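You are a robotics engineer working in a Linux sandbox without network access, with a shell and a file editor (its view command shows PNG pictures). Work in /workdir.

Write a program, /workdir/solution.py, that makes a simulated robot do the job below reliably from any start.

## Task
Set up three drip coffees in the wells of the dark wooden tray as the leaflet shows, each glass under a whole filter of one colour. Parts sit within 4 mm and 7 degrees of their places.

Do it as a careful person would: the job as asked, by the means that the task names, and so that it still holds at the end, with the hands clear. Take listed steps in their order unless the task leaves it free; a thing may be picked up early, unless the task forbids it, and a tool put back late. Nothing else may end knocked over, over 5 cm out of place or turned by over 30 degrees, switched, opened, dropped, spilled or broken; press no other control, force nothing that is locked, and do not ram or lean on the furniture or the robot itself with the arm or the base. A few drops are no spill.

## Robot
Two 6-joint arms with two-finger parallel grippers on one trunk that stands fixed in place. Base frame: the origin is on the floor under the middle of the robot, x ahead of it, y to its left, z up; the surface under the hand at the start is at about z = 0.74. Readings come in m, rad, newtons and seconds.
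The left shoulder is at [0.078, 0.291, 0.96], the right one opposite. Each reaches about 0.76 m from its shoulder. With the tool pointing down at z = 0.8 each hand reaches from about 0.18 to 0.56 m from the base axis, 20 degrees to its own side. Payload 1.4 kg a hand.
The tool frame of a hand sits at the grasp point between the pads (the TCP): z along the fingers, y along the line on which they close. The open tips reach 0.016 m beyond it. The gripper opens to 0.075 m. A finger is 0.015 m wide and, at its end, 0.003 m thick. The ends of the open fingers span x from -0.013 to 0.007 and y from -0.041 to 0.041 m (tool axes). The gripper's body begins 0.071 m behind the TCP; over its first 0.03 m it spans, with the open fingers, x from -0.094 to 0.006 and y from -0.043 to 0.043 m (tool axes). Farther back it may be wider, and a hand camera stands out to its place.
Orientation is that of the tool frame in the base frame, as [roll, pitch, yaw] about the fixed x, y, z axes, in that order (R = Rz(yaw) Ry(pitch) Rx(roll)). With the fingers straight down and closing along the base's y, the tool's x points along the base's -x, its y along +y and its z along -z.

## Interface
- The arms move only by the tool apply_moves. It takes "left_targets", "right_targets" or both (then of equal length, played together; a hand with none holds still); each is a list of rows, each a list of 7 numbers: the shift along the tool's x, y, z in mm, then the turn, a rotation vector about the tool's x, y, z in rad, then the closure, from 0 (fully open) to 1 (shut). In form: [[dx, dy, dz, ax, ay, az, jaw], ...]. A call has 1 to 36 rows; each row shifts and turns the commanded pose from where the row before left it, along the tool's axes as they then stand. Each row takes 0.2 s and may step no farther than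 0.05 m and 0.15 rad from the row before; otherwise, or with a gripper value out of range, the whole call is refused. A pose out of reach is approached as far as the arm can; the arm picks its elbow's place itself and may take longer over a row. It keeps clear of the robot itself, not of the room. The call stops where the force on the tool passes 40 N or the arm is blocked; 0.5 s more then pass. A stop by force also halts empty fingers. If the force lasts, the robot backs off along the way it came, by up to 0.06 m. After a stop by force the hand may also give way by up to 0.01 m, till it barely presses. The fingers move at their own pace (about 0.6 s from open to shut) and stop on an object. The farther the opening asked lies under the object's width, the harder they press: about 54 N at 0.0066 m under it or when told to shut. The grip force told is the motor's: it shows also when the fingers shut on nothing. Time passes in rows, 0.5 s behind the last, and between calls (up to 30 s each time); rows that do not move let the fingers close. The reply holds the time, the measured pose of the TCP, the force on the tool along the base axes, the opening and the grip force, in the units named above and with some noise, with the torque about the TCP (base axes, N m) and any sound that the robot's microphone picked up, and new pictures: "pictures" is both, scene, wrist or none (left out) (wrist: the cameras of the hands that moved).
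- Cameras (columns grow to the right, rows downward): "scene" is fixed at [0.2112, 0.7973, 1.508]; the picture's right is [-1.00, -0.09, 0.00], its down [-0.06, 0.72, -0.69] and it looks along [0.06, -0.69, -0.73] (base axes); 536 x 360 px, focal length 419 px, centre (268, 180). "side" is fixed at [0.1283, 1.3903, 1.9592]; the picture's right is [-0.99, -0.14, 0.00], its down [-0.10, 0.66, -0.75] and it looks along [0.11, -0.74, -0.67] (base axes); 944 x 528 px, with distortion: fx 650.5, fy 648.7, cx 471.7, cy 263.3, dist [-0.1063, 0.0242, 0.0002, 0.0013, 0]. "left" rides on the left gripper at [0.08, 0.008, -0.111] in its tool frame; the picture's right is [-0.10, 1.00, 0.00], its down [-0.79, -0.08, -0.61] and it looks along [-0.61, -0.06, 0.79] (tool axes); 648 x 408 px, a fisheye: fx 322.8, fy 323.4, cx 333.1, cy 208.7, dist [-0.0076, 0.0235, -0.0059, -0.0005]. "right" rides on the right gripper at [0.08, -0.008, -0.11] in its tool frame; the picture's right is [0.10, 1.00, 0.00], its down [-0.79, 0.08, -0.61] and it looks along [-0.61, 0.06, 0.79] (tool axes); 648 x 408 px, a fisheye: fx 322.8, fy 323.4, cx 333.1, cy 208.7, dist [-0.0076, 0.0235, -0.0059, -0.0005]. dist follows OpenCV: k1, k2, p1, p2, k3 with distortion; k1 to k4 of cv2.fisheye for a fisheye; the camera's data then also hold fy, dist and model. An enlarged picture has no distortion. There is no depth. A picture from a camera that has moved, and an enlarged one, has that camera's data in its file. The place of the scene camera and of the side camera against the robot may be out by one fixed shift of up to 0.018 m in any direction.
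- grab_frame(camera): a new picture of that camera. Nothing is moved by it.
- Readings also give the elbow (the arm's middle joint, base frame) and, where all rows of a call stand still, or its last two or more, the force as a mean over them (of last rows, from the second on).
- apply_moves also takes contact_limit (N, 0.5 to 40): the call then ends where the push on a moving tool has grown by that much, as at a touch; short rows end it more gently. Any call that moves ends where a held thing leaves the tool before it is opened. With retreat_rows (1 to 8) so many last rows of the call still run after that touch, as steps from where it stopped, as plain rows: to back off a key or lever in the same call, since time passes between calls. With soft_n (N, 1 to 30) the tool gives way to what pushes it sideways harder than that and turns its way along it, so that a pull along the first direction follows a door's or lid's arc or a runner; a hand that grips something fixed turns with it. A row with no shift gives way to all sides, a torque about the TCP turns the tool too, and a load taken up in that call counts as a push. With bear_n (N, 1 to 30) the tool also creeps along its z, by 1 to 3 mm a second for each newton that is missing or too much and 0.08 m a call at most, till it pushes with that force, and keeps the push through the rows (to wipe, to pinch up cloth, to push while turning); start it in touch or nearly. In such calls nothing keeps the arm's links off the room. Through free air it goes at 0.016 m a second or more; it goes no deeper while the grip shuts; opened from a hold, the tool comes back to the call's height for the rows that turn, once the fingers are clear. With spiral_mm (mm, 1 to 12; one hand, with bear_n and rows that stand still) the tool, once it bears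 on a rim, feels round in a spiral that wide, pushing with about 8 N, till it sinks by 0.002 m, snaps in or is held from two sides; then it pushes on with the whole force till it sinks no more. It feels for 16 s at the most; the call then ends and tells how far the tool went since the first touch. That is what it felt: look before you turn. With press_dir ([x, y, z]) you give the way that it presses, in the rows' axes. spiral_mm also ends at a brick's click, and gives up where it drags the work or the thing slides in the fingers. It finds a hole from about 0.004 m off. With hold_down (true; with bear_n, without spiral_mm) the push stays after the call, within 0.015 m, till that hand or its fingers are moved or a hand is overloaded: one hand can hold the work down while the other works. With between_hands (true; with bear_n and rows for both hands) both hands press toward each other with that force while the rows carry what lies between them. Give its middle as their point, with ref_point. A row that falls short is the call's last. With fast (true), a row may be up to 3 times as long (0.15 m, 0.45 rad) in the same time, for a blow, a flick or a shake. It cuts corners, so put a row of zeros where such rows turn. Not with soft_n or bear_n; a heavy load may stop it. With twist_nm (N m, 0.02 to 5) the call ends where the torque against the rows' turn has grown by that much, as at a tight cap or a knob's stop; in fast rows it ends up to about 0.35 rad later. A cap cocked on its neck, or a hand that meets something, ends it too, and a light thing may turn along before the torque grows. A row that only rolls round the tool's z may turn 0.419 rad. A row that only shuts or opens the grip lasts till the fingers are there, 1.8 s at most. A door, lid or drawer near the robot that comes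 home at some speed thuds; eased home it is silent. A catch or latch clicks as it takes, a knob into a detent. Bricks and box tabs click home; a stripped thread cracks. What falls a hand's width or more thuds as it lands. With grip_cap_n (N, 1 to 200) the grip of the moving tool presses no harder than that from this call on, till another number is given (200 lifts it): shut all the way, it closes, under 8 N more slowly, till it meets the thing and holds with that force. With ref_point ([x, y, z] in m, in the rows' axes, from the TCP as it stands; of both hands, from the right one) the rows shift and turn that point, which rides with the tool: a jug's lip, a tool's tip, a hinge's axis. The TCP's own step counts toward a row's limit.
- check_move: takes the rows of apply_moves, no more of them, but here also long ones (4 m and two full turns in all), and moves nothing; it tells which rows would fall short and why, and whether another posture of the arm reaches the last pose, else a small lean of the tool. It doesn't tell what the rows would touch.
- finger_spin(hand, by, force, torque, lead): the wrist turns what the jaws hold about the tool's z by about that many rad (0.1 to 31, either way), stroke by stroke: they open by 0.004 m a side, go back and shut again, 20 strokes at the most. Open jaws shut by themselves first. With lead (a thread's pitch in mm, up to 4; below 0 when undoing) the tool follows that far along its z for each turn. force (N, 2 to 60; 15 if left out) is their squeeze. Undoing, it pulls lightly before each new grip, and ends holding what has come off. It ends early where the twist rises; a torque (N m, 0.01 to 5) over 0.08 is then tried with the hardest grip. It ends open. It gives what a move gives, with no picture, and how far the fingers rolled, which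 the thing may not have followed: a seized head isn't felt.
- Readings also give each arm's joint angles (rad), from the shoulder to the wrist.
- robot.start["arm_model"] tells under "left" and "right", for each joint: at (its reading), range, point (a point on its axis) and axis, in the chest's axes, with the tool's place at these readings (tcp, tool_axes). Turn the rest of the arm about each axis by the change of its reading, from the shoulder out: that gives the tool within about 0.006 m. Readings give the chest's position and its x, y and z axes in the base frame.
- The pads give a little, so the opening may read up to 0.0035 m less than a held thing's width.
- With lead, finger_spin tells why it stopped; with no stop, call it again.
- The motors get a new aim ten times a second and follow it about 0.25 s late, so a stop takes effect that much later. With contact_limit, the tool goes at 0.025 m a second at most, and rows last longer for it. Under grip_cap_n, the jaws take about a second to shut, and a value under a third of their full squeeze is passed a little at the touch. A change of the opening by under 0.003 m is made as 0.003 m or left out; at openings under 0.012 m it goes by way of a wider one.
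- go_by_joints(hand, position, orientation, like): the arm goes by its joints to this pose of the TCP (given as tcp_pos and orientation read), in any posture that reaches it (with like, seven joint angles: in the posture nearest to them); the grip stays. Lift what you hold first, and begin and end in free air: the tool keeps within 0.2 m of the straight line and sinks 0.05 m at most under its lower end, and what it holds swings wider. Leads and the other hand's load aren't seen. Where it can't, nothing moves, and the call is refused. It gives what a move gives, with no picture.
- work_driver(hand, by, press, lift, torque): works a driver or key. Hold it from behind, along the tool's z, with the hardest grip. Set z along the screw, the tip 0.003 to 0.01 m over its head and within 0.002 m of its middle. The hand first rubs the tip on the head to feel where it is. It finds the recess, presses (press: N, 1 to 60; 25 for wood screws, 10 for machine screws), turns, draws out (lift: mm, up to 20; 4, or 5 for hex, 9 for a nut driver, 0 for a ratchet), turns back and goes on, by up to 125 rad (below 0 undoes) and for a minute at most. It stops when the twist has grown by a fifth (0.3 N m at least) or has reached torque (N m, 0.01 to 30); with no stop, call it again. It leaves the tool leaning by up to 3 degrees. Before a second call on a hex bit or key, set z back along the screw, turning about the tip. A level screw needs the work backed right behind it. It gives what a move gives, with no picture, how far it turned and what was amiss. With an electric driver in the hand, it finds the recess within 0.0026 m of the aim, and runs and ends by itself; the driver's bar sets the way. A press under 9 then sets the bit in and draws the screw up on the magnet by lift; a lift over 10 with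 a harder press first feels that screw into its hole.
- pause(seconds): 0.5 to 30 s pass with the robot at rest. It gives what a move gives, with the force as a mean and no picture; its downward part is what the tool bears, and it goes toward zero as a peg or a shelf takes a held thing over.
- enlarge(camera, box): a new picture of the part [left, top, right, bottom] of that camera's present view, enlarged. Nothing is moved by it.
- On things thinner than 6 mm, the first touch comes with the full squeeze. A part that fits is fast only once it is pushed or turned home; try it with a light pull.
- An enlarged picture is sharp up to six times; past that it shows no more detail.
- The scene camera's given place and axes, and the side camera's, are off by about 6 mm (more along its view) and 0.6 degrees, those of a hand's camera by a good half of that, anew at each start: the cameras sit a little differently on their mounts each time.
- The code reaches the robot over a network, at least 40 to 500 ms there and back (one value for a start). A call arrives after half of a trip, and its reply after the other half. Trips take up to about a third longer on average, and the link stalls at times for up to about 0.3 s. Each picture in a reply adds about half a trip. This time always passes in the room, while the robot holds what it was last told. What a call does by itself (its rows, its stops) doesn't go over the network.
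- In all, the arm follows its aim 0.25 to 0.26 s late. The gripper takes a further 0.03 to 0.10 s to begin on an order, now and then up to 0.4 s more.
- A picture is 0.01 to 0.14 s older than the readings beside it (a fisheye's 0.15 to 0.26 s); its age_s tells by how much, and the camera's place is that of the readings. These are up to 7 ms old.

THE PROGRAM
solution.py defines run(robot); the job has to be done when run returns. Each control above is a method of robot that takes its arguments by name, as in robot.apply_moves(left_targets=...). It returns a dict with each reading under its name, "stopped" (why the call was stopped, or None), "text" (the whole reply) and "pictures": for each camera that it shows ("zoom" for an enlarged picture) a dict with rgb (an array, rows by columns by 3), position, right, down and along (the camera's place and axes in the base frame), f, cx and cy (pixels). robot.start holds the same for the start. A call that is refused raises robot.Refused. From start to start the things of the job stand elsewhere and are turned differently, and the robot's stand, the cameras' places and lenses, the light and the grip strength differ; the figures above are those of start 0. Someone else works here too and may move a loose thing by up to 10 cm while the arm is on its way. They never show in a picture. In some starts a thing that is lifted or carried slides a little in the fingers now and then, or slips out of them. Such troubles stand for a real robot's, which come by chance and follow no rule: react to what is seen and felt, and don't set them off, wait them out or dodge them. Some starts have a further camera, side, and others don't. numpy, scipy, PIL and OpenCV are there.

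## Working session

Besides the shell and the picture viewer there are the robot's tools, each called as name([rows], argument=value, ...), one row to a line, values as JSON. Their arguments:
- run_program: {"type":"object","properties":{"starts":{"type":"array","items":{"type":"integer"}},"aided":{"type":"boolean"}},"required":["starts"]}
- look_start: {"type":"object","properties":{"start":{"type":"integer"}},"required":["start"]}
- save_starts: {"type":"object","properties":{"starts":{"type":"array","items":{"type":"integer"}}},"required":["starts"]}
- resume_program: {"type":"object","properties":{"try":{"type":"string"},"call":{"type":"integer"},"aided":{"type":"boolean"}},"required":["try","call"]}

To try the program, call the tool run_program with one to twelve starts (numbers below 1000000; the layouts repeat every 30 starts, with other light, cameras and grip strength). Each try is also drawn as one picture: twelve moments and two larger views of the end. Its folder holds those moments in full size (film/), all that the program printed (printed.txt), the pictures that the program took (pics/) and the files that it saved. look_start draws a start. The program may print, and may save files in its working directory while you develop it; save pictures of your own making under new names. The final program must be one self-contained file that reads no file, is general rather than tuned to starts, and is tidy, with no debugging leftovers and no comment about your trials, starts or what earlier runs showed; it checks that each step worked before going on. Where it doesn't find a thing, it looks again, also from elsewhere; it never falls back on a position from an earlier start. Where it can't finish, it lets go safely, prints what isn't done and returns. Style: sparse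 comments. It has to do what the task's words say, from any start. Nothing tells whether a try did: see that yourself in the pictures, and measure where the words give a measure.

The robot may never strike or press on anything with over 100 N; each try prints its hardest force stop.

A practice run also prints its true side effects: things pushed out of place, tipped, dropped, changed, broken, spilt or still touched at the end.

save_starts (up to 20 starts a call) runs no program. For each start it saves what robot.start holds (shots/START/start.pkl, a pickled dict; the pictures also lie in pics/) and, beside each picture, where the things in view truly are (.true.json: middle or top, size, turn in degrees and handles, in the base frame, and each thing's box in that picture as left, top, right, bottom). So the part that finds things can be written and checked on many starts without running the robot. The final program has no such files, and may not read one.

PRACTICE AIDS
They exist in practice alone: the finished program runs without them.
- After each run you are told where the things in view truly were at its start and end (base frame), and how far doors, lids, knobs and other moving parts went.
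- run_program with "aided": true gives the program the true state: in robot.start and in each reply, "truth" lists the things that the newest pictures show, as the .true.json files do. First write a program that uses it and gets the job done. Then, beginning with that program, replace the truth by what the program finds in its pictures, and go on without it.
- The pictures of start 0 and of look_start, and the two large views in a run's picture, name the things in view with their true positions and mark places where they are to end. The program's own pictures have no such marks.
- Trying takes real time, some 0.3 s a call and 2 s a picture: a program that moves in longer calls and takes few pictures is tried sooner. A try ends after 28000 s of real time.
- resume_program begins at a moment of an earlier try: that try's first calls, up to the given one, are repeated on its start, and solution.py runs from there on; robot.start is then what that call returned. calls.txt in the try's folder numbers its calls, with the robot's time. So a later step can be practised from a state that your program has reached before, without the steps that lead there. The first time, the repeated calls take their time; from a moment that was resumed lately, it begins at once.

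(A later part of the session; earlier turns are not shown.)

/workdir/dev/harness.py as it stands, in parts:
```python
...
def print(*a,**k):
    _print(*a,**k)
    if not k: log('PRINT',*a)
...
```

```bash
cd /workdir; cp solution.py /tmp/solution_061.py; cat > dev/ends.py <<'E'
import sys,numpy as np
# each line: start trayx trayy yaw, then x y of the 15 parts (mm)
for l in sys.stdin:
    v=np.array(l.split(),float)
    if not len(v): continue
    a=np.radians(v[3]); W=v[1:3]+np.outer([-1,0,1],[115*np.cos(a),115*np.sin(a)]); P=v[4:].reshape(-1,2)
    d=np.linalg.norm(P[:,None]-W,axis=2); print(int(v[0]),len(P),'per well',np.bincount(d.argmin(1)),'worst %.1f mm'%d.min(1).max())
E
python dev/ends.py <<'E'
1330 533 -19 98 519 95 519 96 517 96 518 96 516 96 550 -133 535 -20 535 -19 536 -19 535 -18 535 -20 549 -133 549 -133 548 -133 548 -132
1331 430 -50 -90 430 -165 430 65 430 66 430 66 429 66 430 65 430 -50 430 -50 431 -50 430 -51 429 -50 430 -165 430 -164 430 -164 430 -165
1332 422 66 93 428 -50 415 180 415 180 415 180 415 181 421 67 422 68 423 67 422 67 423 68 415 182 428 -49 429 -48 429 -48 428 -49
1333 382 -20 -88 386 -136 380 94 379 95 379 96 378 95 382 -21 383 -19 383 -20 383 -20 384 -20 379 94 385 -137 385 -136 385 -136 386 -136
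1334 480 -50 -90 481 64 481 65 482 65 481 65 481 65 481 -166 481 -50 482 -50 482 -50 482 -49 480 -51 481 -167 480 -166 481 -166 480 -166
1335 449 -55 -91 449 60 450 60 451 61 451 62 451 61 448 -169 449 -55 450 -55 450 -56 449 -55 449 -56 447 -170 446 -170 445 -170 446 -169
1336 396 42 -93 395 41 402 157 402 158 403 158 403 158 402 157 396 41 396 43 396 42 396 44 388 -73 388 -72 387 -72 387 -71 387 -72
1337 421 189 -82 404 303 405 303 405 303 405 303 405 304 422 189 421 189 422 190 422 191 422 189 436 75 436 75 437 76 438 77 437 76
1338 534 -60 66 488 -166 580 45 581 46 581 46 580 46 580 44 536 -61 535 -60 534 -61 535 -60 535 -61 487 -166 487 -165 487 -166 487 -165
1339 370 -37 -90 370 -152 370 78 371 79 371 79 370 78 371 78 370 -38 370 -38 370 -37 370 -37 369 -37 370 -152 369 -153 369 -152 369 -152
1340 489 41 -91 486 -74 491 156 491 156 490 157 491 157 489 40 489 41 489 41 489 42 490 42 490 156 487 -74 486 -74 487 -74 486 -73
1341 415 -18 81 415 -19 432 97 431 98 431 97 431 98 432 96 415 -17 416 -17 416 -16 416 -17 398 -132 397 -133 397 -133 398 -132 397 -132
E
```

```text
1330 15 per well [5 5 5] worst 3.0 mm
1331 15 per well [5 5 5] worst 1.4 mm
1332 15 per well [5 5 5] worst 2.2 mm
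1333 15 per well [5 5 5] worst 2.3 mm
1334 15 per well [5 5 5] worst 2.2 mm
1335 15 per well [5 5 5] worst 2.0 mm
1336 15 per well [5 5 5] worst 3.5 mm
1337 15 per well [5 5 5] worst 2.2 mm
1338 15 per well [5 5 5] worst 2.2 mm
1339 15 per well [5 5 5] worst 1.4 mm
1340 15 per well [5 5 5] worst 1.4 mm
1341 15 per well [5 5 5] worst 3.1 mm
```

View /workdir/runs/061_start1335/film.png

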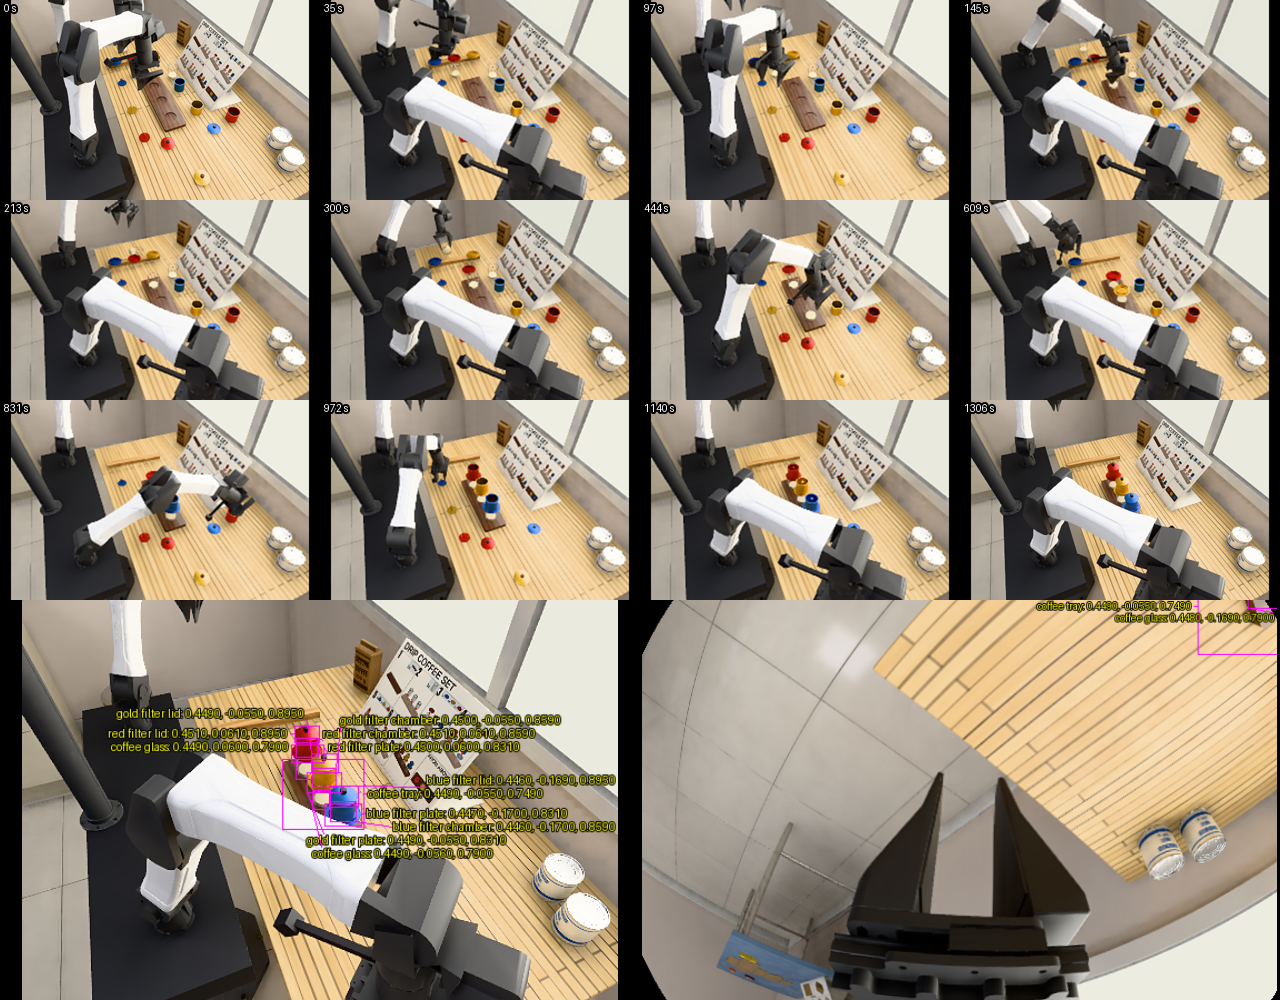

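run_program(starts=[1342,1343,1344,1345,1346,1347,1348,1349,1350,1351,1352,1353])

```text
start 1342: the program ran to its end; ended at 1115 s after 876 calls; force stops 0; side effects: none; picture: runs/062_start1342/film.png
truly, at the start (base frame, m): coffee tray middle [0.48, 0.05, 0.749], turned -90.0 degrees; coffee glass middle [0.604, 0.35, 0.779], turned -82.0 degrees; red filter plate middle [0.56, 0.453, 0.772], turned -94.0 degrees; red filter chamber middle [0.334, -0.384, 0.768], turned 7.0 degrees; red filter press middle [0.383, 0.031, 0.756], turned -177.0 degrees; red filter lid middle [0.343, -0.203, 0.754], turned 117.0 degrees; coffee glass middle [0.397, 0.33, 0.779], turned -165.0 degrees; gold filter plate middle [0.68, 0.445, 0.772], turned -94.0 degrees; gold filter chamber middle [0.453, -0.432, 0.768], turned -33.0 degrees; gold filter press middle [0.314, 0.146, 0.756], turned -114.0 degrees; gold filter lid middle [0.595, -0.082, 0.754], turned 106.0 degrees; coffee glass middle [0.619, 0.16, 0.779], turned -132.0 degrees; blue filter plate middle [0.441, 0.461, 0.772], turned -94.0 degrees; blue filter chamber middle [0.724, -0.202, 0.768], turned 117.0 degrees; blue filter press middle [0.313, -0.091, 0.756], turned 59.0 degrees; blue filter lid middle [0.574, -0.287, 0.754], turned 105.0 degrees
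truly, at the end (base frame, m): coffee tray middle [0.48, 0.05, 0.749], turned -90.0 degrees; coffee glass middle [0.481, 0.049, 0.79], turned -119.0 degrees; red filter plate middle [0.48, 0.164, 0.831], turned -129.0 degrees; red filter chamber middle [0.48, 0.165, 0.859], turned 91.0 degrees; red filter press middle [0.48, 0.165, 0.869], turned -131.0 degrees; red filter lid middle [0.479, 0.166, 0.895], turned 160.0 degrees; coffee glass middle [0.481, 0.164, 0.79], turned 175.0 degrees; gold filter plate middle [0.481, 0.05, 0.831], turned -139.0 degrees; gold filter chamber middle [0.482, 0.05, 0.859], turned 27.0 degrees; gold filter press middle [0.481, 0.05, 0.869], turned -102.0 degrees; gold filter lid middle [0.481, 0.05, 0.895], turned 90.0 degrees; coffee glass middle [0.481, -0.065, 0.79], turned -159.0 degrees; blue filter plate middle [0.48, -0.066, 0.831], turned -157.0 degrees; blue filter chamber middle [0.481, -0.065, 0.859], turned 172.0 degrees; blue filter press middle [0.481, -0.066, 0.869], turned 36.0 degrees; blue filter lid middle [0.48, -0.066, 0.895], turned 133.0 degrees
The three coffees are set up.

start 1343: the program ran to its end; ended at 1323 s after 973 calls; force stops 0; side effects: none; picture: runs/062_start1343/film.png
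truly, at the start (base frame, m): coffee tray middle [0.536, 0.061, 0.749], turned -88.0 degrees; coffee glass middle [0.692, 0.15, 0.779], turned -36.0 degrees; red filter plate middle [0.581, 0.481, 0.772], turned -77.0 degrees; red filter chamber middle [0.676, 0.037, 0.768], turned 98.0 degrees; red filter press middle [0.4, -0.021, 0.756], turned 116.0 degrees; red filter lid middle [0.42, -0.436, 0.754], turned -34.0 degrees; coffee glass middle [0.506, 0.313, 0.779], turned 5.0 degrees; gold filter plate middle [0.699, 0.507, 0.772], turned -77.0 degrees; gold filter chamber middle [0.509, -0.232, 0.768], turned -100.0 degrees; gold filter press middle [0.424, -0.114, 0.756], turned -163.0 degrees; gold filter lid middle [0.622, -0.317, 0.754], turned 6.0 degrees; coffee glass middle [0.661, 0.367, 0.779], turned 158.0 degrees; blue filter plate middle [0.464, 0.455, 0.772], turned -77.0 degrees; blue filter chamber middle [0.664, -0.063, 0.768], turned 147.0 degrees; blue filter press middle [0.403, 0.273, 0.756], turned -151.0 degrees; blue filter lid middle [0.403, -0.251, 0.754], turned 128.0 degrees
truly, at the end (base frame, m): coffee tray middle [0.537, 0.061, 0.749], turned -88.0 degrees; coffee glass middle [0.542, -0.054, 0.79], turned -59.0 degrees; red filter plate middle [0.531, 0.176, 0.831], turned -111.0 degrees; red filter chamber middle [0.532, 0.176, 0.859], turned 175.0 degrees; red filter press middle [0.532, 0.177, 0.869], turned 145.0 degrees; red filter lid middle [0.531, 0.177, 0.895], turned 43.0 degrees; coffee glass middle [0.532, 0.176, 0.79], turned -12.0 degrees; gold filter plate middle [0.536, 0.062, 0.831], turned -83.0 degrees; gold filter chamber middle [0.536, 0.062, 0.859], turned -72.0 degrees; gold filter press middle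 [0.536, 0.063, 0.869], turned -142.0 degrees; gold filter lid middle [0.535, 0.063, 0.895], turned 45.0 degrees; coffee glass middle [0.536, 0.061, 0.79], turned 125.0 degrees; blue filter plate middle [0.541, -0.054, 0.831], turned -135.0 degrees; blue filter chamber middle [0.541, -0.053, 0.859], turned 174.0 degrees; blue filter press middle [0.541, -0.053, 0.869], turned 177.0 degrees; blue filter lid middle [0.54, -0.053, 0.895], turned 148.0 degrees
The three coffees are set up.

start 1344: the program ran to its end; ended at 1399 s after 1052 calls; force stops 0; side effects: none; picture: runs/062_start1344/film.png
truly, at the start (base frame, m): coffee tray middle [0.53, 0.05, 0.749], turned -90.0 degrees; coffee glass middle [0.45, 0.337, 0.779], turned -157.0 degrees; red filter plate middle [0.524, 0.444, 0.772], turned -98.0 degrees; red filter chamber middle [0.648, -0.11, 0.768], turned 103.0 degrees; red filter press middle [0.698, 0.135, 0.756], turned -55.0 degrees; red filter lid middle [0.391, -0.292, 0.754], turned -138.0 degrees; coffee glass middle [0.379, 0.177, 0.779], turned 129.0 degrees; gold filter plate middle [0.643, 0.428, 0.772], turned -98.0 degrees; gold filter chamber middle [0.438, -0.191, 0.768], turned -34.0 degrees; gold filter press middle [0.414, 0.022, 0.756], turned -6.0 degrees; gold filter lid middle [0.57, -0.211, 0.754], turned 35.0 degrees; coffee glass middle [0.588, 0.306, 0.779], turned 100.0 degrees; blue filter plate middle [0.405, 0.461, 0.772], turned -98.0 degrees; blue filter chamber middle [0.396, -0.429, 0.768], turned -107.0 degrees; blue filter press middle [0.655, 0.001, 0.756], turned -127.0 degrees; blue filter lid middle [0.687, -0.291, 0.754], turned 38.0 degrees
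truly, at the end (base frame, m): coffee tray middle [0.53, 0.05, 0.749], turned -90.0 degrees; coffee glass middle [0.53, 0.049, 0.79], turned 169.0 degrees; red filter plate middle [0.532, 0.165, 0.831], turned -132.0 degrees; red filter chamber middle [0.53, 0.165, 0.859], turned 150.0 degrees; red filter press middle [0.53, 0.165, 0.869], turned 52.0 degrees; red filter lid middle [0.53, 0.165, 0.895], turned -73.0 degrees; coffee glass middle [0.531, 0.165, 0.79], turned 135.0 degrees; gold filter plate middle [0.53, 0.05, 0.831], turned -145.0 degrees; gold filter chamber middle [0.53, 0.051, 0.859], turned -11.0 degrees; gold filter press middle [0.53, 0.052, 0.869], turned 5.0 degrees; gold filter lid middle [0.53, 0.052, 0.895], turned 62.0 degrees; coffee glass middle [0.529, -0.065, 0.79], turned 60.0 degrees; blue filter plate middle [0.527, -0.065, 0.831], turned -162.0 degrees; blue filter chamber middle [0.527, -0.064, 0.859], turned -59.0 degrees; blue filter press middle [0.527, -0.064, 0.869], turned -127.0 degrees; blue filter lid middle [0.527, -0.063, 0.895], turned 64.0 degrees
Trouble: the fingers do not get down to the red press
The three coffees are set up.

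start 1345: the program ran to its end; ended at 1346 s after 863 calls; force stops 0; side effects: none; picture: runs/062_start1345/film.png
truly, at the start (base frame, m): coffee tray middle [0.413, 0.067, 0.749], turned -86.0 degrees; coffee glass middle [0.288, 0.348, 0.779], turned 91.0 degrees; red filter plate middle [0.494, 0.474, 0.772], turned -93.0 degrees; red filter chamber middle [0.631, -0.172, 0.768], turned -151.0 degrees; red filter press middle [0.585, 0.059, 0.756], turned 148.0 degrees; red filter lid middle [0.375, -0.412, 0.754], turned 3.0 degrees; coffee glass middle [0.378, 0.326, 0.779], turned 147.0 degrees; gold filter plate middle [0.613, 0.468, 0.772], turned -93.0 degrees; gold filter chamber middle [0.578, -0.055, 0.768], turned 62.0 degrees; gold filter press middle [0.276, -0.037, 0.756], turned -100.0 degrees; gold filter lid middle [0.538, -0.447, 0.754], turned 57.0 degrees; coffee glass middle [0.582, 0.325, 0.779], turned 67.0 degrees; blue filter plate middle [0.374, 0.48, 0.772], turned -93.0 degrees; blue filter chamber middle [0.282, -0.252, 0.768], turned 170.0 degrees; blue filter press middle [0.269, 0.058, 0.756], turned -136.0 degrees; blue filter lid middle [0.542, -0.302, 0.754], turned 74.0 degrees
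truly, at the end (base frame, m): coffee tray middle [0.413, 0.067, 0.749], turned -86.0 degrees; coffee glass middle [0.413, 0.067, 0.79], turned 46.0 degrees; red filter plate middle [0.406, 0.182, 0.831], turned -135.0 degrees; red filter chamber middle [0.405, 0.182, 0.859], turned -110.0 degrees; red filter press middle [0.405, 0.183, 0.869], turned -173.0 degrees; red filter lid middle [0.405, 0.182, 0.895], turned 77.0 degrees; coffee glass middle [0.407, 0.181, 0.79], turned 123.0 degrees; gold filter plate middle [0.412, 0.068, 0.831], turned -143.0 degrees; gold filter chamber middle [0.412, 0.068, 0.859], turned 84.0 degrees; gold filter press middle [0.412, 0.069, 0.869], turned -64.0 degrees; gold filter lid middle [0.413, 0.068, 0.895], turned 121.0 degrees; coffee glass middle [0.42, -0.048, 0.79], turned 22.0 degrees; blue filter plate middle [0.421, -0.049, 0.831], turned -167.0 degrees; blue filter chamber middle [0.421, -0.049, 0.859], turned 171.0 degrees; blue filter press middle [0.421, -0.049, 0.869], turned -173.0 degrees; blue filter lid middle [0.42, -0.048, 0.895], turned 109.0 degrees
The three coffees are set up.

start 1346: the program ran to its end; ended at 943 s after 799 calls; force stops 0; side effects: none; picture: runs/062_start1346/film.png
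truly, at the start (base frame, m): coffee tray middle [0.412, 0.041, 0.749], turned -81.0 degrees; coffee glass middle [0.352, 0.325, 0.779], turned -54.0 degrees; red filter plate middle [0.393, 0.473, 0.772], turned -80.0 degrees; red filter chamber middle [0.635, -0.291, 0.768], turned -18.0 degrees; red filter press middle [0.402, -0.232, 0.756], turned -164.0 degrees; red filter lid middle [0.528, -0.289, 0.754], turned 163.0 degrees; coffee glass middle [0.571, 0.134, 0.779], turned -97.0 degrees; gold filter plate middle [0.511, 0.494, 0.772], turned -80.0 degrees; gold filter chamber middle [0.274, 0.053, 0.768], turned 112.0 degrees; gold filter press middle [0.267, -0.12, 0.756], turned -153.0 degrees; gold filter lid middle [0.403, -0.448, 0.754], turned 109.0 degrees; coffee glass middle [0.455, 0.289, 0.779], turned -167.0 degrees; blue filter plate middle [0.275, 0.451, 0.772], turned -80.0 degrees; blue filter chamber middle [0.281, -0.267, 0.768], turned 40.0 degrees; blue filter press middle [0.273, 0.152, 0.756], turned -45.0 degrees; blue filter lid middle [0.576, -0.177, 0.754], turned -126.0 degrees
truly, at the end (base frame, m): coffee tray middle [0.412, 0.041, 0.749], turned -81.0 degrees; coffee glass middle [0.393, 0.154, 0.79], turned -83.0 degrees; red filter plate middle [0.393, 0.155, 0.831], turned -131.0 degrees; red filter chamber middle [0.393, 0.156, 0.859], turned 34.0 degrees; red filter press middle [0.393, 0.157, 0.869], turned -122.0 degrees; red filter lid middle [0.393, 0.156, 0.895], turned -145.0 degrees; coffee glass middle [0.432, -0.074, 0.79], turned -136.0 degrees; gold filter plate middle [0.412, 0.04, 0.831], turned -140.0 degrees; gold filter chamber middle [0.412, 0.041, 0.859], turned 136.0 degrees; gold filter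 press middle [0.412, 0.042, 0.869], turned -125.0 degrees; gold filter lid middle [0.413, 0.043, 0.895], turned 177.0 degrees; coffee glass middle [0.413, 0.04, 0.79], turned 158.0 degrees; blue filter plate middle [0.432, -0.073, 0.831], turned 164.0 degrees; blue filter chamber middle [0.431, -0.073, 0.859], turned 17.0 degrees; blue filter press middle [0.432, -0.073, 0.869], turned -79.0 degrees; blue filter lid middle [0.431, -0.072, 0.895], turned -96.0 degrees
The three coffees are set up.

start 1347: the program ran to its end; ended at 1036 s after 814 calls; force stops 0; side effects: none; picture: runs/062_start1347/film.png
truly, at the start (base frame, m): coffee tray middle [0.38, -0.1, 0.749], turned -90.0 degrees; coffee glass middle [0.221, 0.068, 0.779], turned 59.0 degrees; red filter plate middle [0.374, 0.224, 0.772], turned -86.0 degrees; red filter chamber middle [0.439, -0.371, 0.768], turned 65.0 degrees; red filter press middle [0.5, -0.04, 0.756], turned -173.0 degrees; red filter lid middle [0.356, -0.585, 0.754], turned 11.0 degrees; coffee glass middle [0.462, 0.431, 0.779], turned -173.0 degrees; gold filter plate middle [0.494, 0.232, 0.772], turned -86.0 degrees; gold filter chamber middle [0.56, -0.509, 0.768], turned 87.0 degrees; gold filter press middle [0.248, -0.275, 0.756], turned 81.0 degrees; gold filter lid middle [0.262, -0.586, 0.754], turned 160.0 degrees; coffee glass middle [0.501, 0.047, 0.779], turned 165.0 degrees; blue filter plate middle [0.254, 0.216, 0.772], turned -86.0 degrees; blue filter chamber middle [0.336, -0.333, 0.768], turned -97.0 degrees; blue filter press middle [0.282, -0.154, 0.756], turned -1.0 degrees; blue filter lid middle [0.523, -0.251, 0.754], turned -53.0 degrees
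truly, at the end (base frame, m): coffee tray middle [0.38, -0.1, 0.749], turned -90.0 degrees; coffee glass middle [0.38, -0.216, 0.79], turned 76.0 degrees; red filter plate middle [0.38, 0.016, 0.831], turned -114.0 degrees; red filter chamber middle [0.379, 0.016, 0.859], turned 121.0 degrees; red filter press middle [0.379, 0.016, 0.869], turned 156.0 degrees; red filter lid middle [0.379, 0.017, 0.895], turned 101.0 degrees; coffee glass middle [0.38, 0.015, 0.79], turned 138.0 degrees; gold filter plate middle [0.38, -0.1, 0.831], turned -129.0 degrees; gold filter chamber middle [0.379, -0.1, 0.859], turned 120.0 degrees; gold filter press middle [0.38, -0.1, 0.869], turned 25.0 degrees; gold filter lid middle [0.38, -0.1, 0.895], turned -111.0 degrees; coffee glass middle [0.38, -0.1, 0.79], turned 120.0 degrees; blue filter plate middle [0.379, -0.216, 0.831], turned -53.0 degrees; blue filter chamber middle [0.38, -0.216, 0.859], turned -87.0 degrees; blue filter press middle [0.38, -0.215, 0.869], turned -66.0 degrees; blue filter lid middle [0.38, -0.215, 0.895], turned -113.0 degrees
The three coffees are set up.

start 1348: the program ran to its end; ended at 1096 s after 879 calls; force stops 0; side effects: none; picture: runs/062_start1348/film.png
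truly, at the start (base frame, m): coffee tray middle [0.519, 0.082, 0.749], turned -115.0 degrees; coffee glass middle [0.354, 0.324, 0.779], turned 116.0 degrees; red filter plate middle [0.463, 0.472, 0.772], turned -83.0 degrees; red filter chamber middle [0.62, -0.418, 0.768], turned -131.0 degrees; red filter press middle [0.435, -0.171, 0.756], turned -69.0 degrees; red filter lid middle [0.392, -0.276, 0.754], turned -77.0 degrees; coffee glass middle [0.5, 0.366, 0.779], turned -75.0 degrees; gold filter plate middle [0.583, 0.487, 0.772], turned -83.0 degrees; gold filter chamber middle [0.301, -0.249, 0.768], turned -84.0 degrees; gold filter press middle [0.305, 0.063, 0.756], turned -172.0 degrees; gold filter lid middle [0.551, -0.171, 0.754], turned 60.0 degrees; coffee glass middle [0.618, 0.376, 0.779], turned 135.0 degrees; blue filter plate middle [0.344, 0.458, 0.772], turned -83.0 degrees; blue filter chamber middle [0.484, -0.445, 0.768], turned -63.0 degrees; blue filter press middle [0.34, 0.168, 0.756], turned -8.0 degrees; blue filter lid middle [0.71, -0.304, 0.754], turned 176.0 degrees
truly, at the end (base frame, m): coffee tray middle [0.519, 0.082, 0.749], turned -115.0 degrees; coffee glass middle [0.518, 0.082, 0.79], turned 86.0 degrees; red filter plate middle [0.566, 0.187, 0.831], turned -118.0 degrees; red filter chamber middle [0.567, 0.187, 0.859], turned -46.0 degrees; red filter press middle [0.566, 0.188, 0.869], turned -31.0 degrees; red filter lid middle [0.566, 0.188, 0.895], turned -13.0 degrees; coffee glass middle [0.566, 0.186, 0.79], turned -96.0 degrees; gold filter plate middle [0.517, 0.081, 0.831], turned -128.0 degrees; gold filter chamber middle [0.517, 0.082, 0.859], turned -43.0 degrees; gold filter press middle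 [0.516, 0.083, 0.869], turned -143.0 degrees; gold filter lid middle [0.517, 0.081, 0.895], turned 85.0 degrees; coffee glass middle [0.471, -0.024, 0.79], turned 89.0 degrees; blue filter plate middle [0.471, -0.023, 0.831], turned -150.0 degrees; blue filter chamber middle [0.471, -0.023, 0.859], turned -9.0 degrees; blue filter press middle [0.472, -0.023, 0.869], turned -33.0 degrees; blue filter lid middle [0.471, -0.023, 0.895], turned -150.0 degrees
The three coffees are set up.

start 1349: the program ran to its end; ended at 1326 s after 795 calls; force stops 0; side effects: none; picture: runs/062_start1349/film.png
truly, at the start (base frame, m): coffee tray middle [0.364, 0.124, 0.749], turned -93.0 degrees; coffee glass middle [0.529, 0.239, 0.779], turned 0.0 degrees; red filter plate middle [0.402, 0.518, 0.772], turned -86.0 degrees; red filter chamber middle [0.324, -0.358, 0.768], turned -27.0 degrees; red filter press middle [0.224, 0.064, 0.756], turned 85.0 degrees; red filter lid middle [0.286, -0.222, 0.754], turned -45.0 degrees; coffee glass middle [0.241, 0.264, 0.779], turned 172.0 degrees; gold filter plate middle [0.522, 0.527, 0.772], turned -86.0 degrees; gold filter chamber middle [0.212, -0.114, 0.768], turned -85.0 degrees; gold filter press middle [0.528, 0.006, 0.756], turned -114.0 degrees; gold filter lid middle [0.507, -0.382, 0.754], turned -61.0 degrees; coffee glass middle [0.499, 0.096, 0.779], turned 116.0 degrees; blue filter plate middle [0.283, 0.509, 0.772], turned -86.0 degrees; blue filter chamber middle [0.476, -0.087, 0.768], turned -92.0 degrees; blue filter press middle [0.263, 0.357, 0.756], turned -83.0 degrees; blue filter lid middle [0.431, -0.252, 0.754], turned 26.0 degrees
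truly, at the end (base frame, m): coffee tray middle [0.364, 0.124, 0.749], turned -93.0 degrees; coffee glass middle [0.364, 0.124, 0.79], turned -34.0 degrees; red filter plate middle [0.37, 0.24, 0.831], turned -128.0 degrees; red filter chamber middle [0.368, 0.239, 0.859], turned 80.0 degrees; red filter press middle [0.369, 0.24, 0.869], turned 118.0 degrees; red filter lid middle [0.368, 0.24, 0.895], turned 11.0 degrees; coffee glass middle [0.358, 0.009, 0.79], turned 102.0 degrees; gold filter plate middle [0.365, 0.125, 0.831], turned -141.0 degrees; gold filter chamber middle [0.365, 0.125, 0.859], turned -114.0 degrees; gold filter press middle [0.365, 0.125, 0.869], turned -77.0 degrees; gold filter lid middle [0.365, 0.126, 0.895], turned 4.0 degrees; coffee glass middle [0.369, 0.239, 0.79], turned 107.0 degrees; blue filter plate middle [0.358, 0.009, 0.831], turned -173.0 degrees; blue filter chamber middle [0.358, 0.008, 0.859], turned -50.0 degrees; blue filter press middle [0.358, 0.008, 0.869], turned 170.0 degrees; blue filter lid middle [0.36, 0.008, 0.895], turned 64.0 degrees
The three coffees are set up.

start 1350: the program ran to its end; ended at 1255 s after 921 calls; force stops 0; side effects: none; picture: runs/062_start1350/film.png
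truly, at the start (base frame, m): coffee tray middle [0.412, 0.048, 0.749], turned 95.0 degrees; coffee glass middle [0.273, 0.281, 0.779], turned 164.0 degrees; red filter plate middle [0.349, 0.43, 0.772], turned -89.0 degrees; red filter chamber middle [0.484, -0.232, 0.768], turned -47.0 degrees; red filter press middle [0.203, -0.113, 0.756], turned 118.0 degrees; red filter lid middle [0.318, -0.391, 0.754], turned 46.0 degrees; coffee glass middle [0.622, 0.258, 0.779], turned 136.0 degrees; gold filter plate middle [0.469, 0.432, 0.772], turned -89.0 degrees; gold filter chamber middle [0.294, -0.162, 0.768], turned 87.0 degrees; gold filter press middle [0.235, 0.042, 0.756], turned 26.0 degrees; gold filter lid middle [0.312, -0.272, 0.754], turned -101.0 degrees; coffee glass middle [0.501, 0.32, 0.779], turned -112.0 degrees; blue filter plate middle [0.229, 0.427, 0.772], turned -89.0 degrees; blue filter chamber middle [0.535, -0.045, 0.768], turned 101.0 degrees; blue filter press middle [0.252, 0.171, 0.756], turned 96.0 degrees; blue filter lid middle [0.534, -0.369, 0.754], turned 118.0 degrees
truly, at the end (base frame, m): coffee tray middle [0.412, 0.048, 0.749], turned 95.0 degrees; coffee glass middle [0.412, 0.048, 0.79], turned 168.0 degrees; red filter plate middle [0.402, 0.162, 0.831], turned -137.0 degrees; red filter chamber middle [0.402, 0.162, 0.859], turned -3.0 degrees; red filter press middle [0.403, 0.162, 0.869], turned 96.0 degrees; red filter lid middle [0.402, 0.162, 0.895], turned 153.0 degrees; coffee glass middle [0.42, -0.066, 0.79], turned 95.0 degrees; gold filter plate middle [0.413, 0.047, 0.831], turned -143.0 degrees; gold filter chamber middle [0.413, 0.048, 0.859], turned 115.0 degrees; gold filter press middle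 [0.412, 0.049, 0.869], turned 35.0 degrees; gold filter lid middle [0.414, 0.049, 0.895], turned -97.0 degrees; coffee glass middle [0.403, 0.163, 0.79], turned -137.0 degrees; blue filter plate middle [0.421, -0.067, 0.831], turned 175.0 degrees; blue filter chamber middle [0.42, -0.066, 0.859], turned 128.0 degrees; blue filter press middle [0.42, -0.066, 0.869], turned 50.0 degrees; blue filter lid middle [0.421, -0.067, 0.895], turned 148.0 degrees
Trouble: the left arm stopped: stopped in row 10 (left hand): the held thing left the tool; the commanded pose is now the measured one
Trouble: the blue plate has left the fingers
The three coffees are set up.

start 1351: the program ran to its end; ended at 1069 s after 855 calls; force stops 0; side effects: none; picture: runs/062_start1351/film.png
truly, at the start (base frame, m): coffee tray middle [0.413, -0.046, 0.749], turned -91.0 degrees; coffee glass middle [0.332, 0.237, 0.779], turned 64.0 degrees; red filter plate middle [0.451, 0.421, 0.772], turned -92.0 degrees; red filter chamber middle [0.582, -0.238, 0.768], turned 79.0 degrees; red filter press middle [0.575, 0.008, 0.756], turned -167.0 degrees; red filter lid middle [0.286, -0.486, 0.754], turned 41.0 degrees; coffee glass middle [0.553, 0.287, 0.779], turned -23.0 degrees; gold filter plate middle [0.571, 0.416, 0.772], turned -92.0 degrees; gold filter chamber middle [0.533, -0.111, 0.768], turned -95.0 degrees; gold filter press middle [0.305, -0.114, 0.756], turned -24.0 degrees; gold filter lid middle [0.409, -0.305, 0.754], turned -71.0 degrees; coffee glass middle [0.585, 0.12, 0.779], turned 141.0 degrees; blue filter plate middle [0.331, 0.426, 0.772], turned -92.0 degrees; blue filter chamber middle [0.533, -0.352, 0.768], turned 79.0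 degrees; blue filter press middle [0.282, -0.004, 0.756], turned -176.0 degrees; blue filter lid middle [0.409, -0.425, 0.754], turned -105.0 degrees
truly, at the end (base frame, m): coffee tray middle [0.413, -0.046, 0.749], turned -91.0 degrees; coffee glass middle [0.415, 0.068, 0.79], turned 44.0 degrees; red filter plate middle [0.415, 0.069, 0.831], turned -145.0 degrees; red filter chamber middle [0.415, 0.069, 0.859], turned 130.0 degrees; red filter press middle [0.416, 0.069, 0.869], turned -147.0 degrees; red filter lid middle [0.414, 0.069, 0.895], turned 149.0 degrees; coffee glass middle [0.413, -0.047, 0.79], turned -98.0 degrees; gold filter plate middle [0.414, -0.047, 0.831], turned -150.0 degrees; gold filter chamber middle [0.414, -0.046, 0.859], turned -46.0 degrees; gold filter press middle [0.414, -0.045, 0.869], turned -36.0 degrees; gold filter lid middle [0.414, -0.045, 0.895], turned -34.0 degrees; coffee glass middle [0.412, -0.162, 0.79], turned 111.0 degrees; blue filter plate middle [0.411, -0.162, 0.831], turned -177.0 degrees; blue filter chamber middle [0.411, -0.162, 0.859], turned 95.0 degrees; blue filter press middle [0.41, -0.162, 0.869], turned 141.0 degrees; blue filter lid middle [0.41, -0.161, 0.895], turned -64.0 degrees
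Trouble: the left arm stopped: stopped in row 5 (left hand): the held thing left the tool; the commanded pose is now the measured one
The three coffees are set up.

start 1352: the program ran to its end; ended at 1000 s after 775 calls; force stops 0; side effects: none; picture: runs/062_start1352/film.png
truly, at the start (base frame, m): coffee tray middle [0.43, -0.05, 0.749], turned -90.0 degrees; coffee glass middle [0.544, 0.249, 0.779], turned -2.0 degrees; red filter plate middle [0.445, 0.382, 0.772], turned -105.0 degrees; red filter chamber middle [0.517, -0.298, 0.768], turned 87.0 degrees; red filter press middle [0.573, -0.09, 0.756], turned 165.0 degrees; red filter lid middle [0.62, -0.389, 0.754], turned 33.0 degrees; coffee glass middle [0.32, 0.208, 0.779], turned 60.0 degrees; gold filter plate middle [0.561, 0.351, 0.772], turned -105.0 degrees; gold filter chamber middle [0.278, -0.043, 0.768], turned -27.0 degrees; gold filter press middle [0.547, -0.197, 0.756], turned -41.0 degrees; gold filter lid middle [0.316, -0.181, 0.754], turned -14.0 degrees; coffee glass middle [0.534, 0.066, 0.779], turned 96.0 degrees; blue filter plate middle [0.329, 0.413, 0.772], turned -105.0 degrees; blue filter chamber middle [0.375, -0.313, 0.768], turned 54.0 degrees; blue filter press middle [0.307, 0.092, 0.756], turned -136.0 degrees; blue filter lid middle [0.443, -0.454, 0.754], turned -112.0 degrees
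truly, at the end (base frame, m): coffee tray middle [0.43, -0.05, 0.749], turned -90.0 degrees; coffee glass middle [0.431, -0.051, 0.79], turned -39.0 degrees; red filter plate middle [0.429, 0.065, 0.831], turned -149.0 degrees; red filter chamber middle [0.429, 0.065, 0.859], turned 131.0 degrees; red filter press middle [0.429, 0.066, 0.869], turned 153.0 degrees; red filter lid middle [0.43, 0.066, 0.895], turned 86.0 degrees; coffee glass middle [0.429, 0.065, 0.79], turned 47.0 degrees; gold filter plate middle [0.431, -0.051, 0.831], turned -154.0 degrees; gold filter chamber middle [0.431, -0.051, 0.859], turned -42.0 degrees; gold filter press middle [0.43, -0.051, 0.869], turned -77.0 degrees; gold filter lid middle [0.432, -0.05, 0.895], turned -51.0 degrees; coffee glass middle [0.431, -0.166, 0.79], turned 70.0 degrees; blue filter plate middle [0.431, -0.166, 0.831], turned 168.0 degrees; blue filter chamber middle [0.43, -0.166, 0.859], turned 76.0 degrees; blue filter press middle [0.43, -0.166, 0.869], turned -174.0 degrees; blue filter lid middle [0.431, -0.165, 0.895], turned -70.0 degrees
The three coffees are set up.

start 1353: the program ran to its end; ended at 1235 s after 992 calls; force stops 0; side effects: none; picture: runs/062_start1353/film.png
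truly, at the start (base frame, m): coffee tray middle [0.523, -0.03, 0.749], turned -86.0 degrees; coffee glass middle [0.376, 0.156, 0.779], turned -75.0 degrees; red filter plate middle [0.514, 0.357, 0.772], turned -89.0 degrees; red filter chamber middle [0.545, -0.303, 0.768], turned 176.0 degrees; red filter press middle [0.682, -0.02, 0.756], turned -71.0 degrees; red filter lid middle [0.408, -0.433, 0.754], turned 102.0 degrees; coffee glass middle [0.639, 0.245, 0.779], turned 153.0 degrees; gold filter plate middle [0.634, 0.36, 0.772], turned -89.0 degrees; gold filter chamber middle [0.36, -0.292, 0.768], turned 88.0 degrees; gold filter press middle [0.376, -0.08, 0.756], turned -172.0 degrees; gold filter lid middle [0.793, -0.374, 0.754], turned -131.0 degrees; coffee glass middle [0.381, 0.057, 0.779], turned 68.0 degrees; blue filter plate middle [0.394, 0.355, 0.772], turned -89.0 degrees; blue filter chamber middle [0.505, -0.449, 0.768], turned -80.0 degrees; blue filter press middle [0.684, -0.143, 0.756], turned -118.0 degrees; blue filter lid middle [0.45, -0.295, 0.754], turned -77.0 degrees
truly, at the end (base frame, m): coffee tray middle [0.523, -0.03, 0.749], turned -86.0 degrees; coffee glass middle [0.516, 0.084, 0.79], turned -88.0 degrees; red filter plate middle [0.517, 0.083, 0.831], turned -122.0 degrees; red filter chamber middle [0.516, 0.084, 0.859], turned -143.0 degrees; red filter press middle [0.515, 0.083, 0.869], turned -45.0 degrees; red filter lid middle [0.515, 0.084, 0.895], turned 163.0 degrees; coffee glass middle [0.522, -0.032, 0.79], turned 123.0 degrees; gold filter plate middle [0.524, -0.032, 0.831], turned -130.0 degrees; gold filter chamber middle [0.524, -0.032, 0.859], turned 117.0 degrees; gold filter press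 middle [0.524, -0.032, 0.869], turned -177.0 degrees; gold filter lid middle [0.523, -0.032, 0.895], turned -96.0 degrees; coffee glass middle [0.532, -0.146, 0.79], turned 38.0 degrees; blue filter plate middle [0.532, -0.145, 0.831], turned -155.0 degrees; blue filter chamber middle [0.53, -0.145, 0.859], turned -43.0 degrees; blue filter press middle [0.53, -0.145, 0.869], turned -103.0 degrees; blue filter lid middle [0.531, -0.145, 0.895], turned -59.0 degrees
The three coffees are set up.
```

```bash
cd /workdir; python dev/ends.py <<'E'
1342 480 50 -90 481 49 480 164 480 165 480 165 479 166 481 164 481 50 482 50 481 50 481 50 481 -65 480 -66 481 -65 481 -66 480 -66
1343 537 61 -88 542 -54 531 176 532 176 532 177 531 177 532 176 536 62 536 62 536 63 535 63 536 61 541 -54 541 -53 541 -53 540 -53
1344 530 50 -90 530 49 532 165 530 165 530 165 530 165 531 165 530 50 530 51 530 52 530 52 529 -65 527 -65 527 -64 527 -64 527 -63
1345 413 67 -86 413 67 406 182 405 182 405 183 405 182 407 181 412 68 412 68 412 69 413 68 420 -48 421 -49 421 -49 421 -49 420 -48
1346 412 41 -81 393 154 393 155 393 156 393 157 393 156 432 -74 412 40 412 41 412 42 413 43 413 40 432 -73 431 -73 432 -73 431 -72
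1347 380 -100 -90 380 -216 380 16 379 16 379 16 379 17 380 15 380 -100 379 -100 380 -100 380 -100 380 -100 379 -216 380 -216 380 -215 380 -215
1348 519 82 -115 518 82 566 187 567 187 566 188 566 188 566 186 517 81 517 82 516 83 517 81 471 -24 471 -23 471 -23 472 -23 471 -23
1349 364 124 -93 364 124 370 240 368 239 369 240 368 240 358 9 365 125 365 125 365 125 365 126 369 239 358 9 358 8 358 8 360 8
1350 412 48 95 412 48 402 162 402 162 403 162 402 162 420 -66 413 47 413 48 412 49 414 49 403 163 421 -67 420 -66 420 -66 421 -67
1351 413 -46 -91 415 68 415 69 415 69 416 69 414 69 413 -47 414 -47 414 -46 414 -45 414 -45 412 -162 411 -162 411 -162 410 -162 410 -161
1352 430 -50 -90 431 -51 429 65 429 65 429 66 430 66 429 65 431 -51 431 -51 430 -51 432 -50 431 -166 431 -166 430 -166 430 -166 431 -165
1353 523 -30 -86 516 84 517 83 516 84 515 83 515 84 522 -32 524 -32 524 -32 524 -32 523 -32 532 -146 532 -145 530 -145 530 -145 531 -145
E
cmp solution.py /tmp/solution_061.py && cmp solution.py runs/062_start1353/solution.py && echo same; cat runs/06[12]_*/printed.txt | sed 's/row [0-9]*/row N/' | sort | uniq -c; grep -l "left the" runs/06[12]_*/printed.txt
```

```text
1342 15 per well [5 5 5] worst 2.0 mm
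1343 15 per well [5 5 5] worst 2.8 mm
1344 15 per well [5 5 5] worst 3.6 mm
1345 15 per well [5 5 5] worst 2.2 mm
1346 15 per well [5 5 5] worst 2.6 mm
1347 15 per well [5 5 5] worst 2.2 mm
1348 15 per well [5 5 5] worst 3.2 mm
1349 15 per well [5 5 5] worst 2.3 mm
1350 15 per well [5 5 5] worst 2.2 mm
1351 15 per well [5 5 5] worst 1.4 mm
1352 15 per well [5 5 5] worst 2.0 mm
1353 15 per well [5 5 5] worst 2.7 mm
same
     24 The three coffees are set up.
      1 Trouble: the blue plate has left the fingers
      1 Trouble: the fingers do not get down to the gold chamber
      1 Trouble: the fingers do not get down to the red press
      5 Trouble: the left arm stopped: stopped in row N (left hand): the held thing left the tool; the commanded pose is now the measured one
runs/061_start1332/printed.txt
runs/061_start1335/printed.txt
runs/061_start1336/printed.txt
runs/062_start1350/printed.txt
runs/062_start1351/printed.txt
```

View /workdir/runs/062_start1350/film.png

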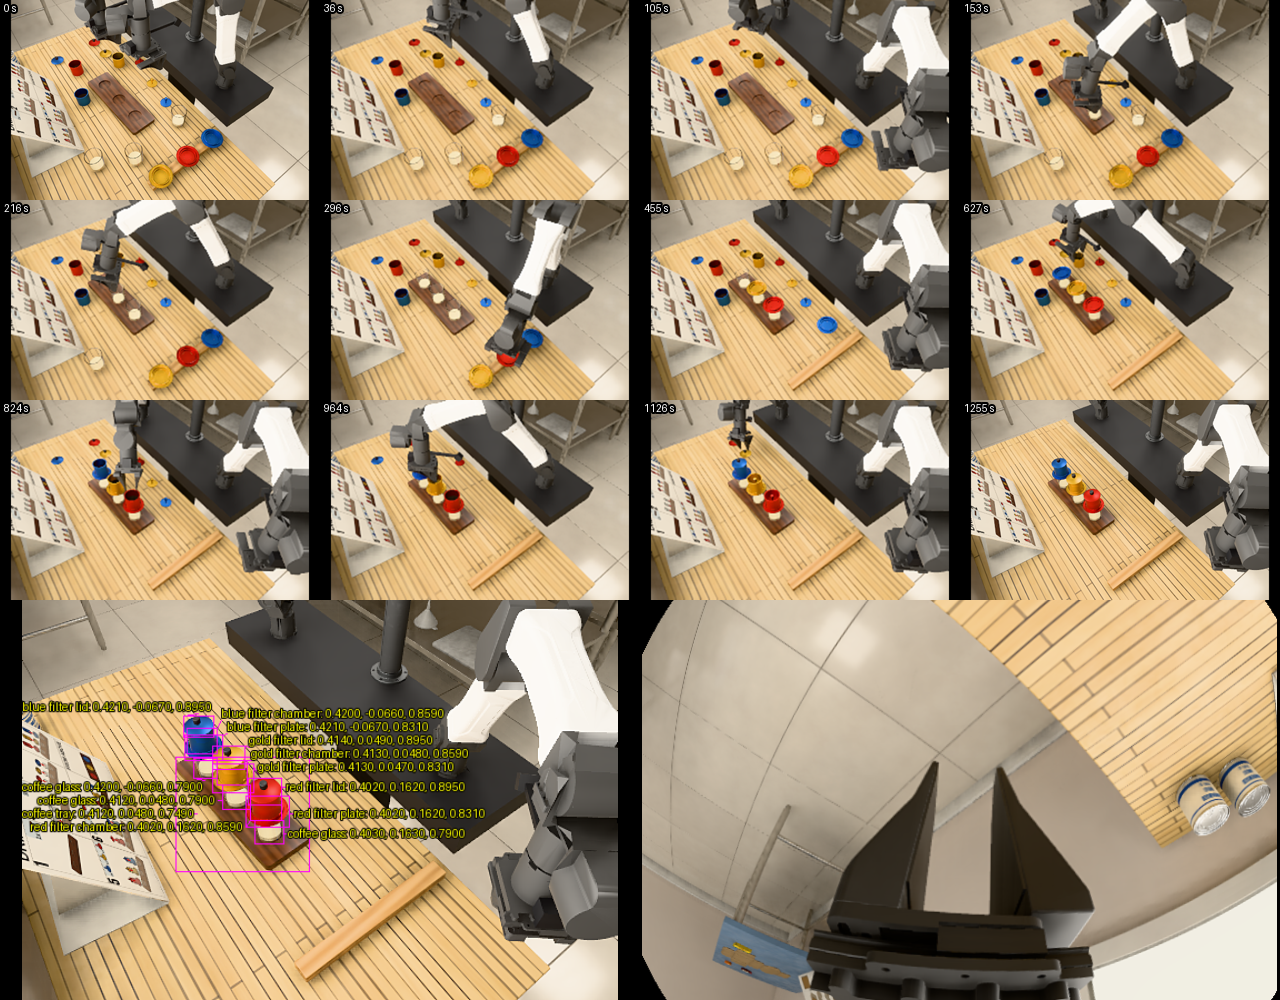

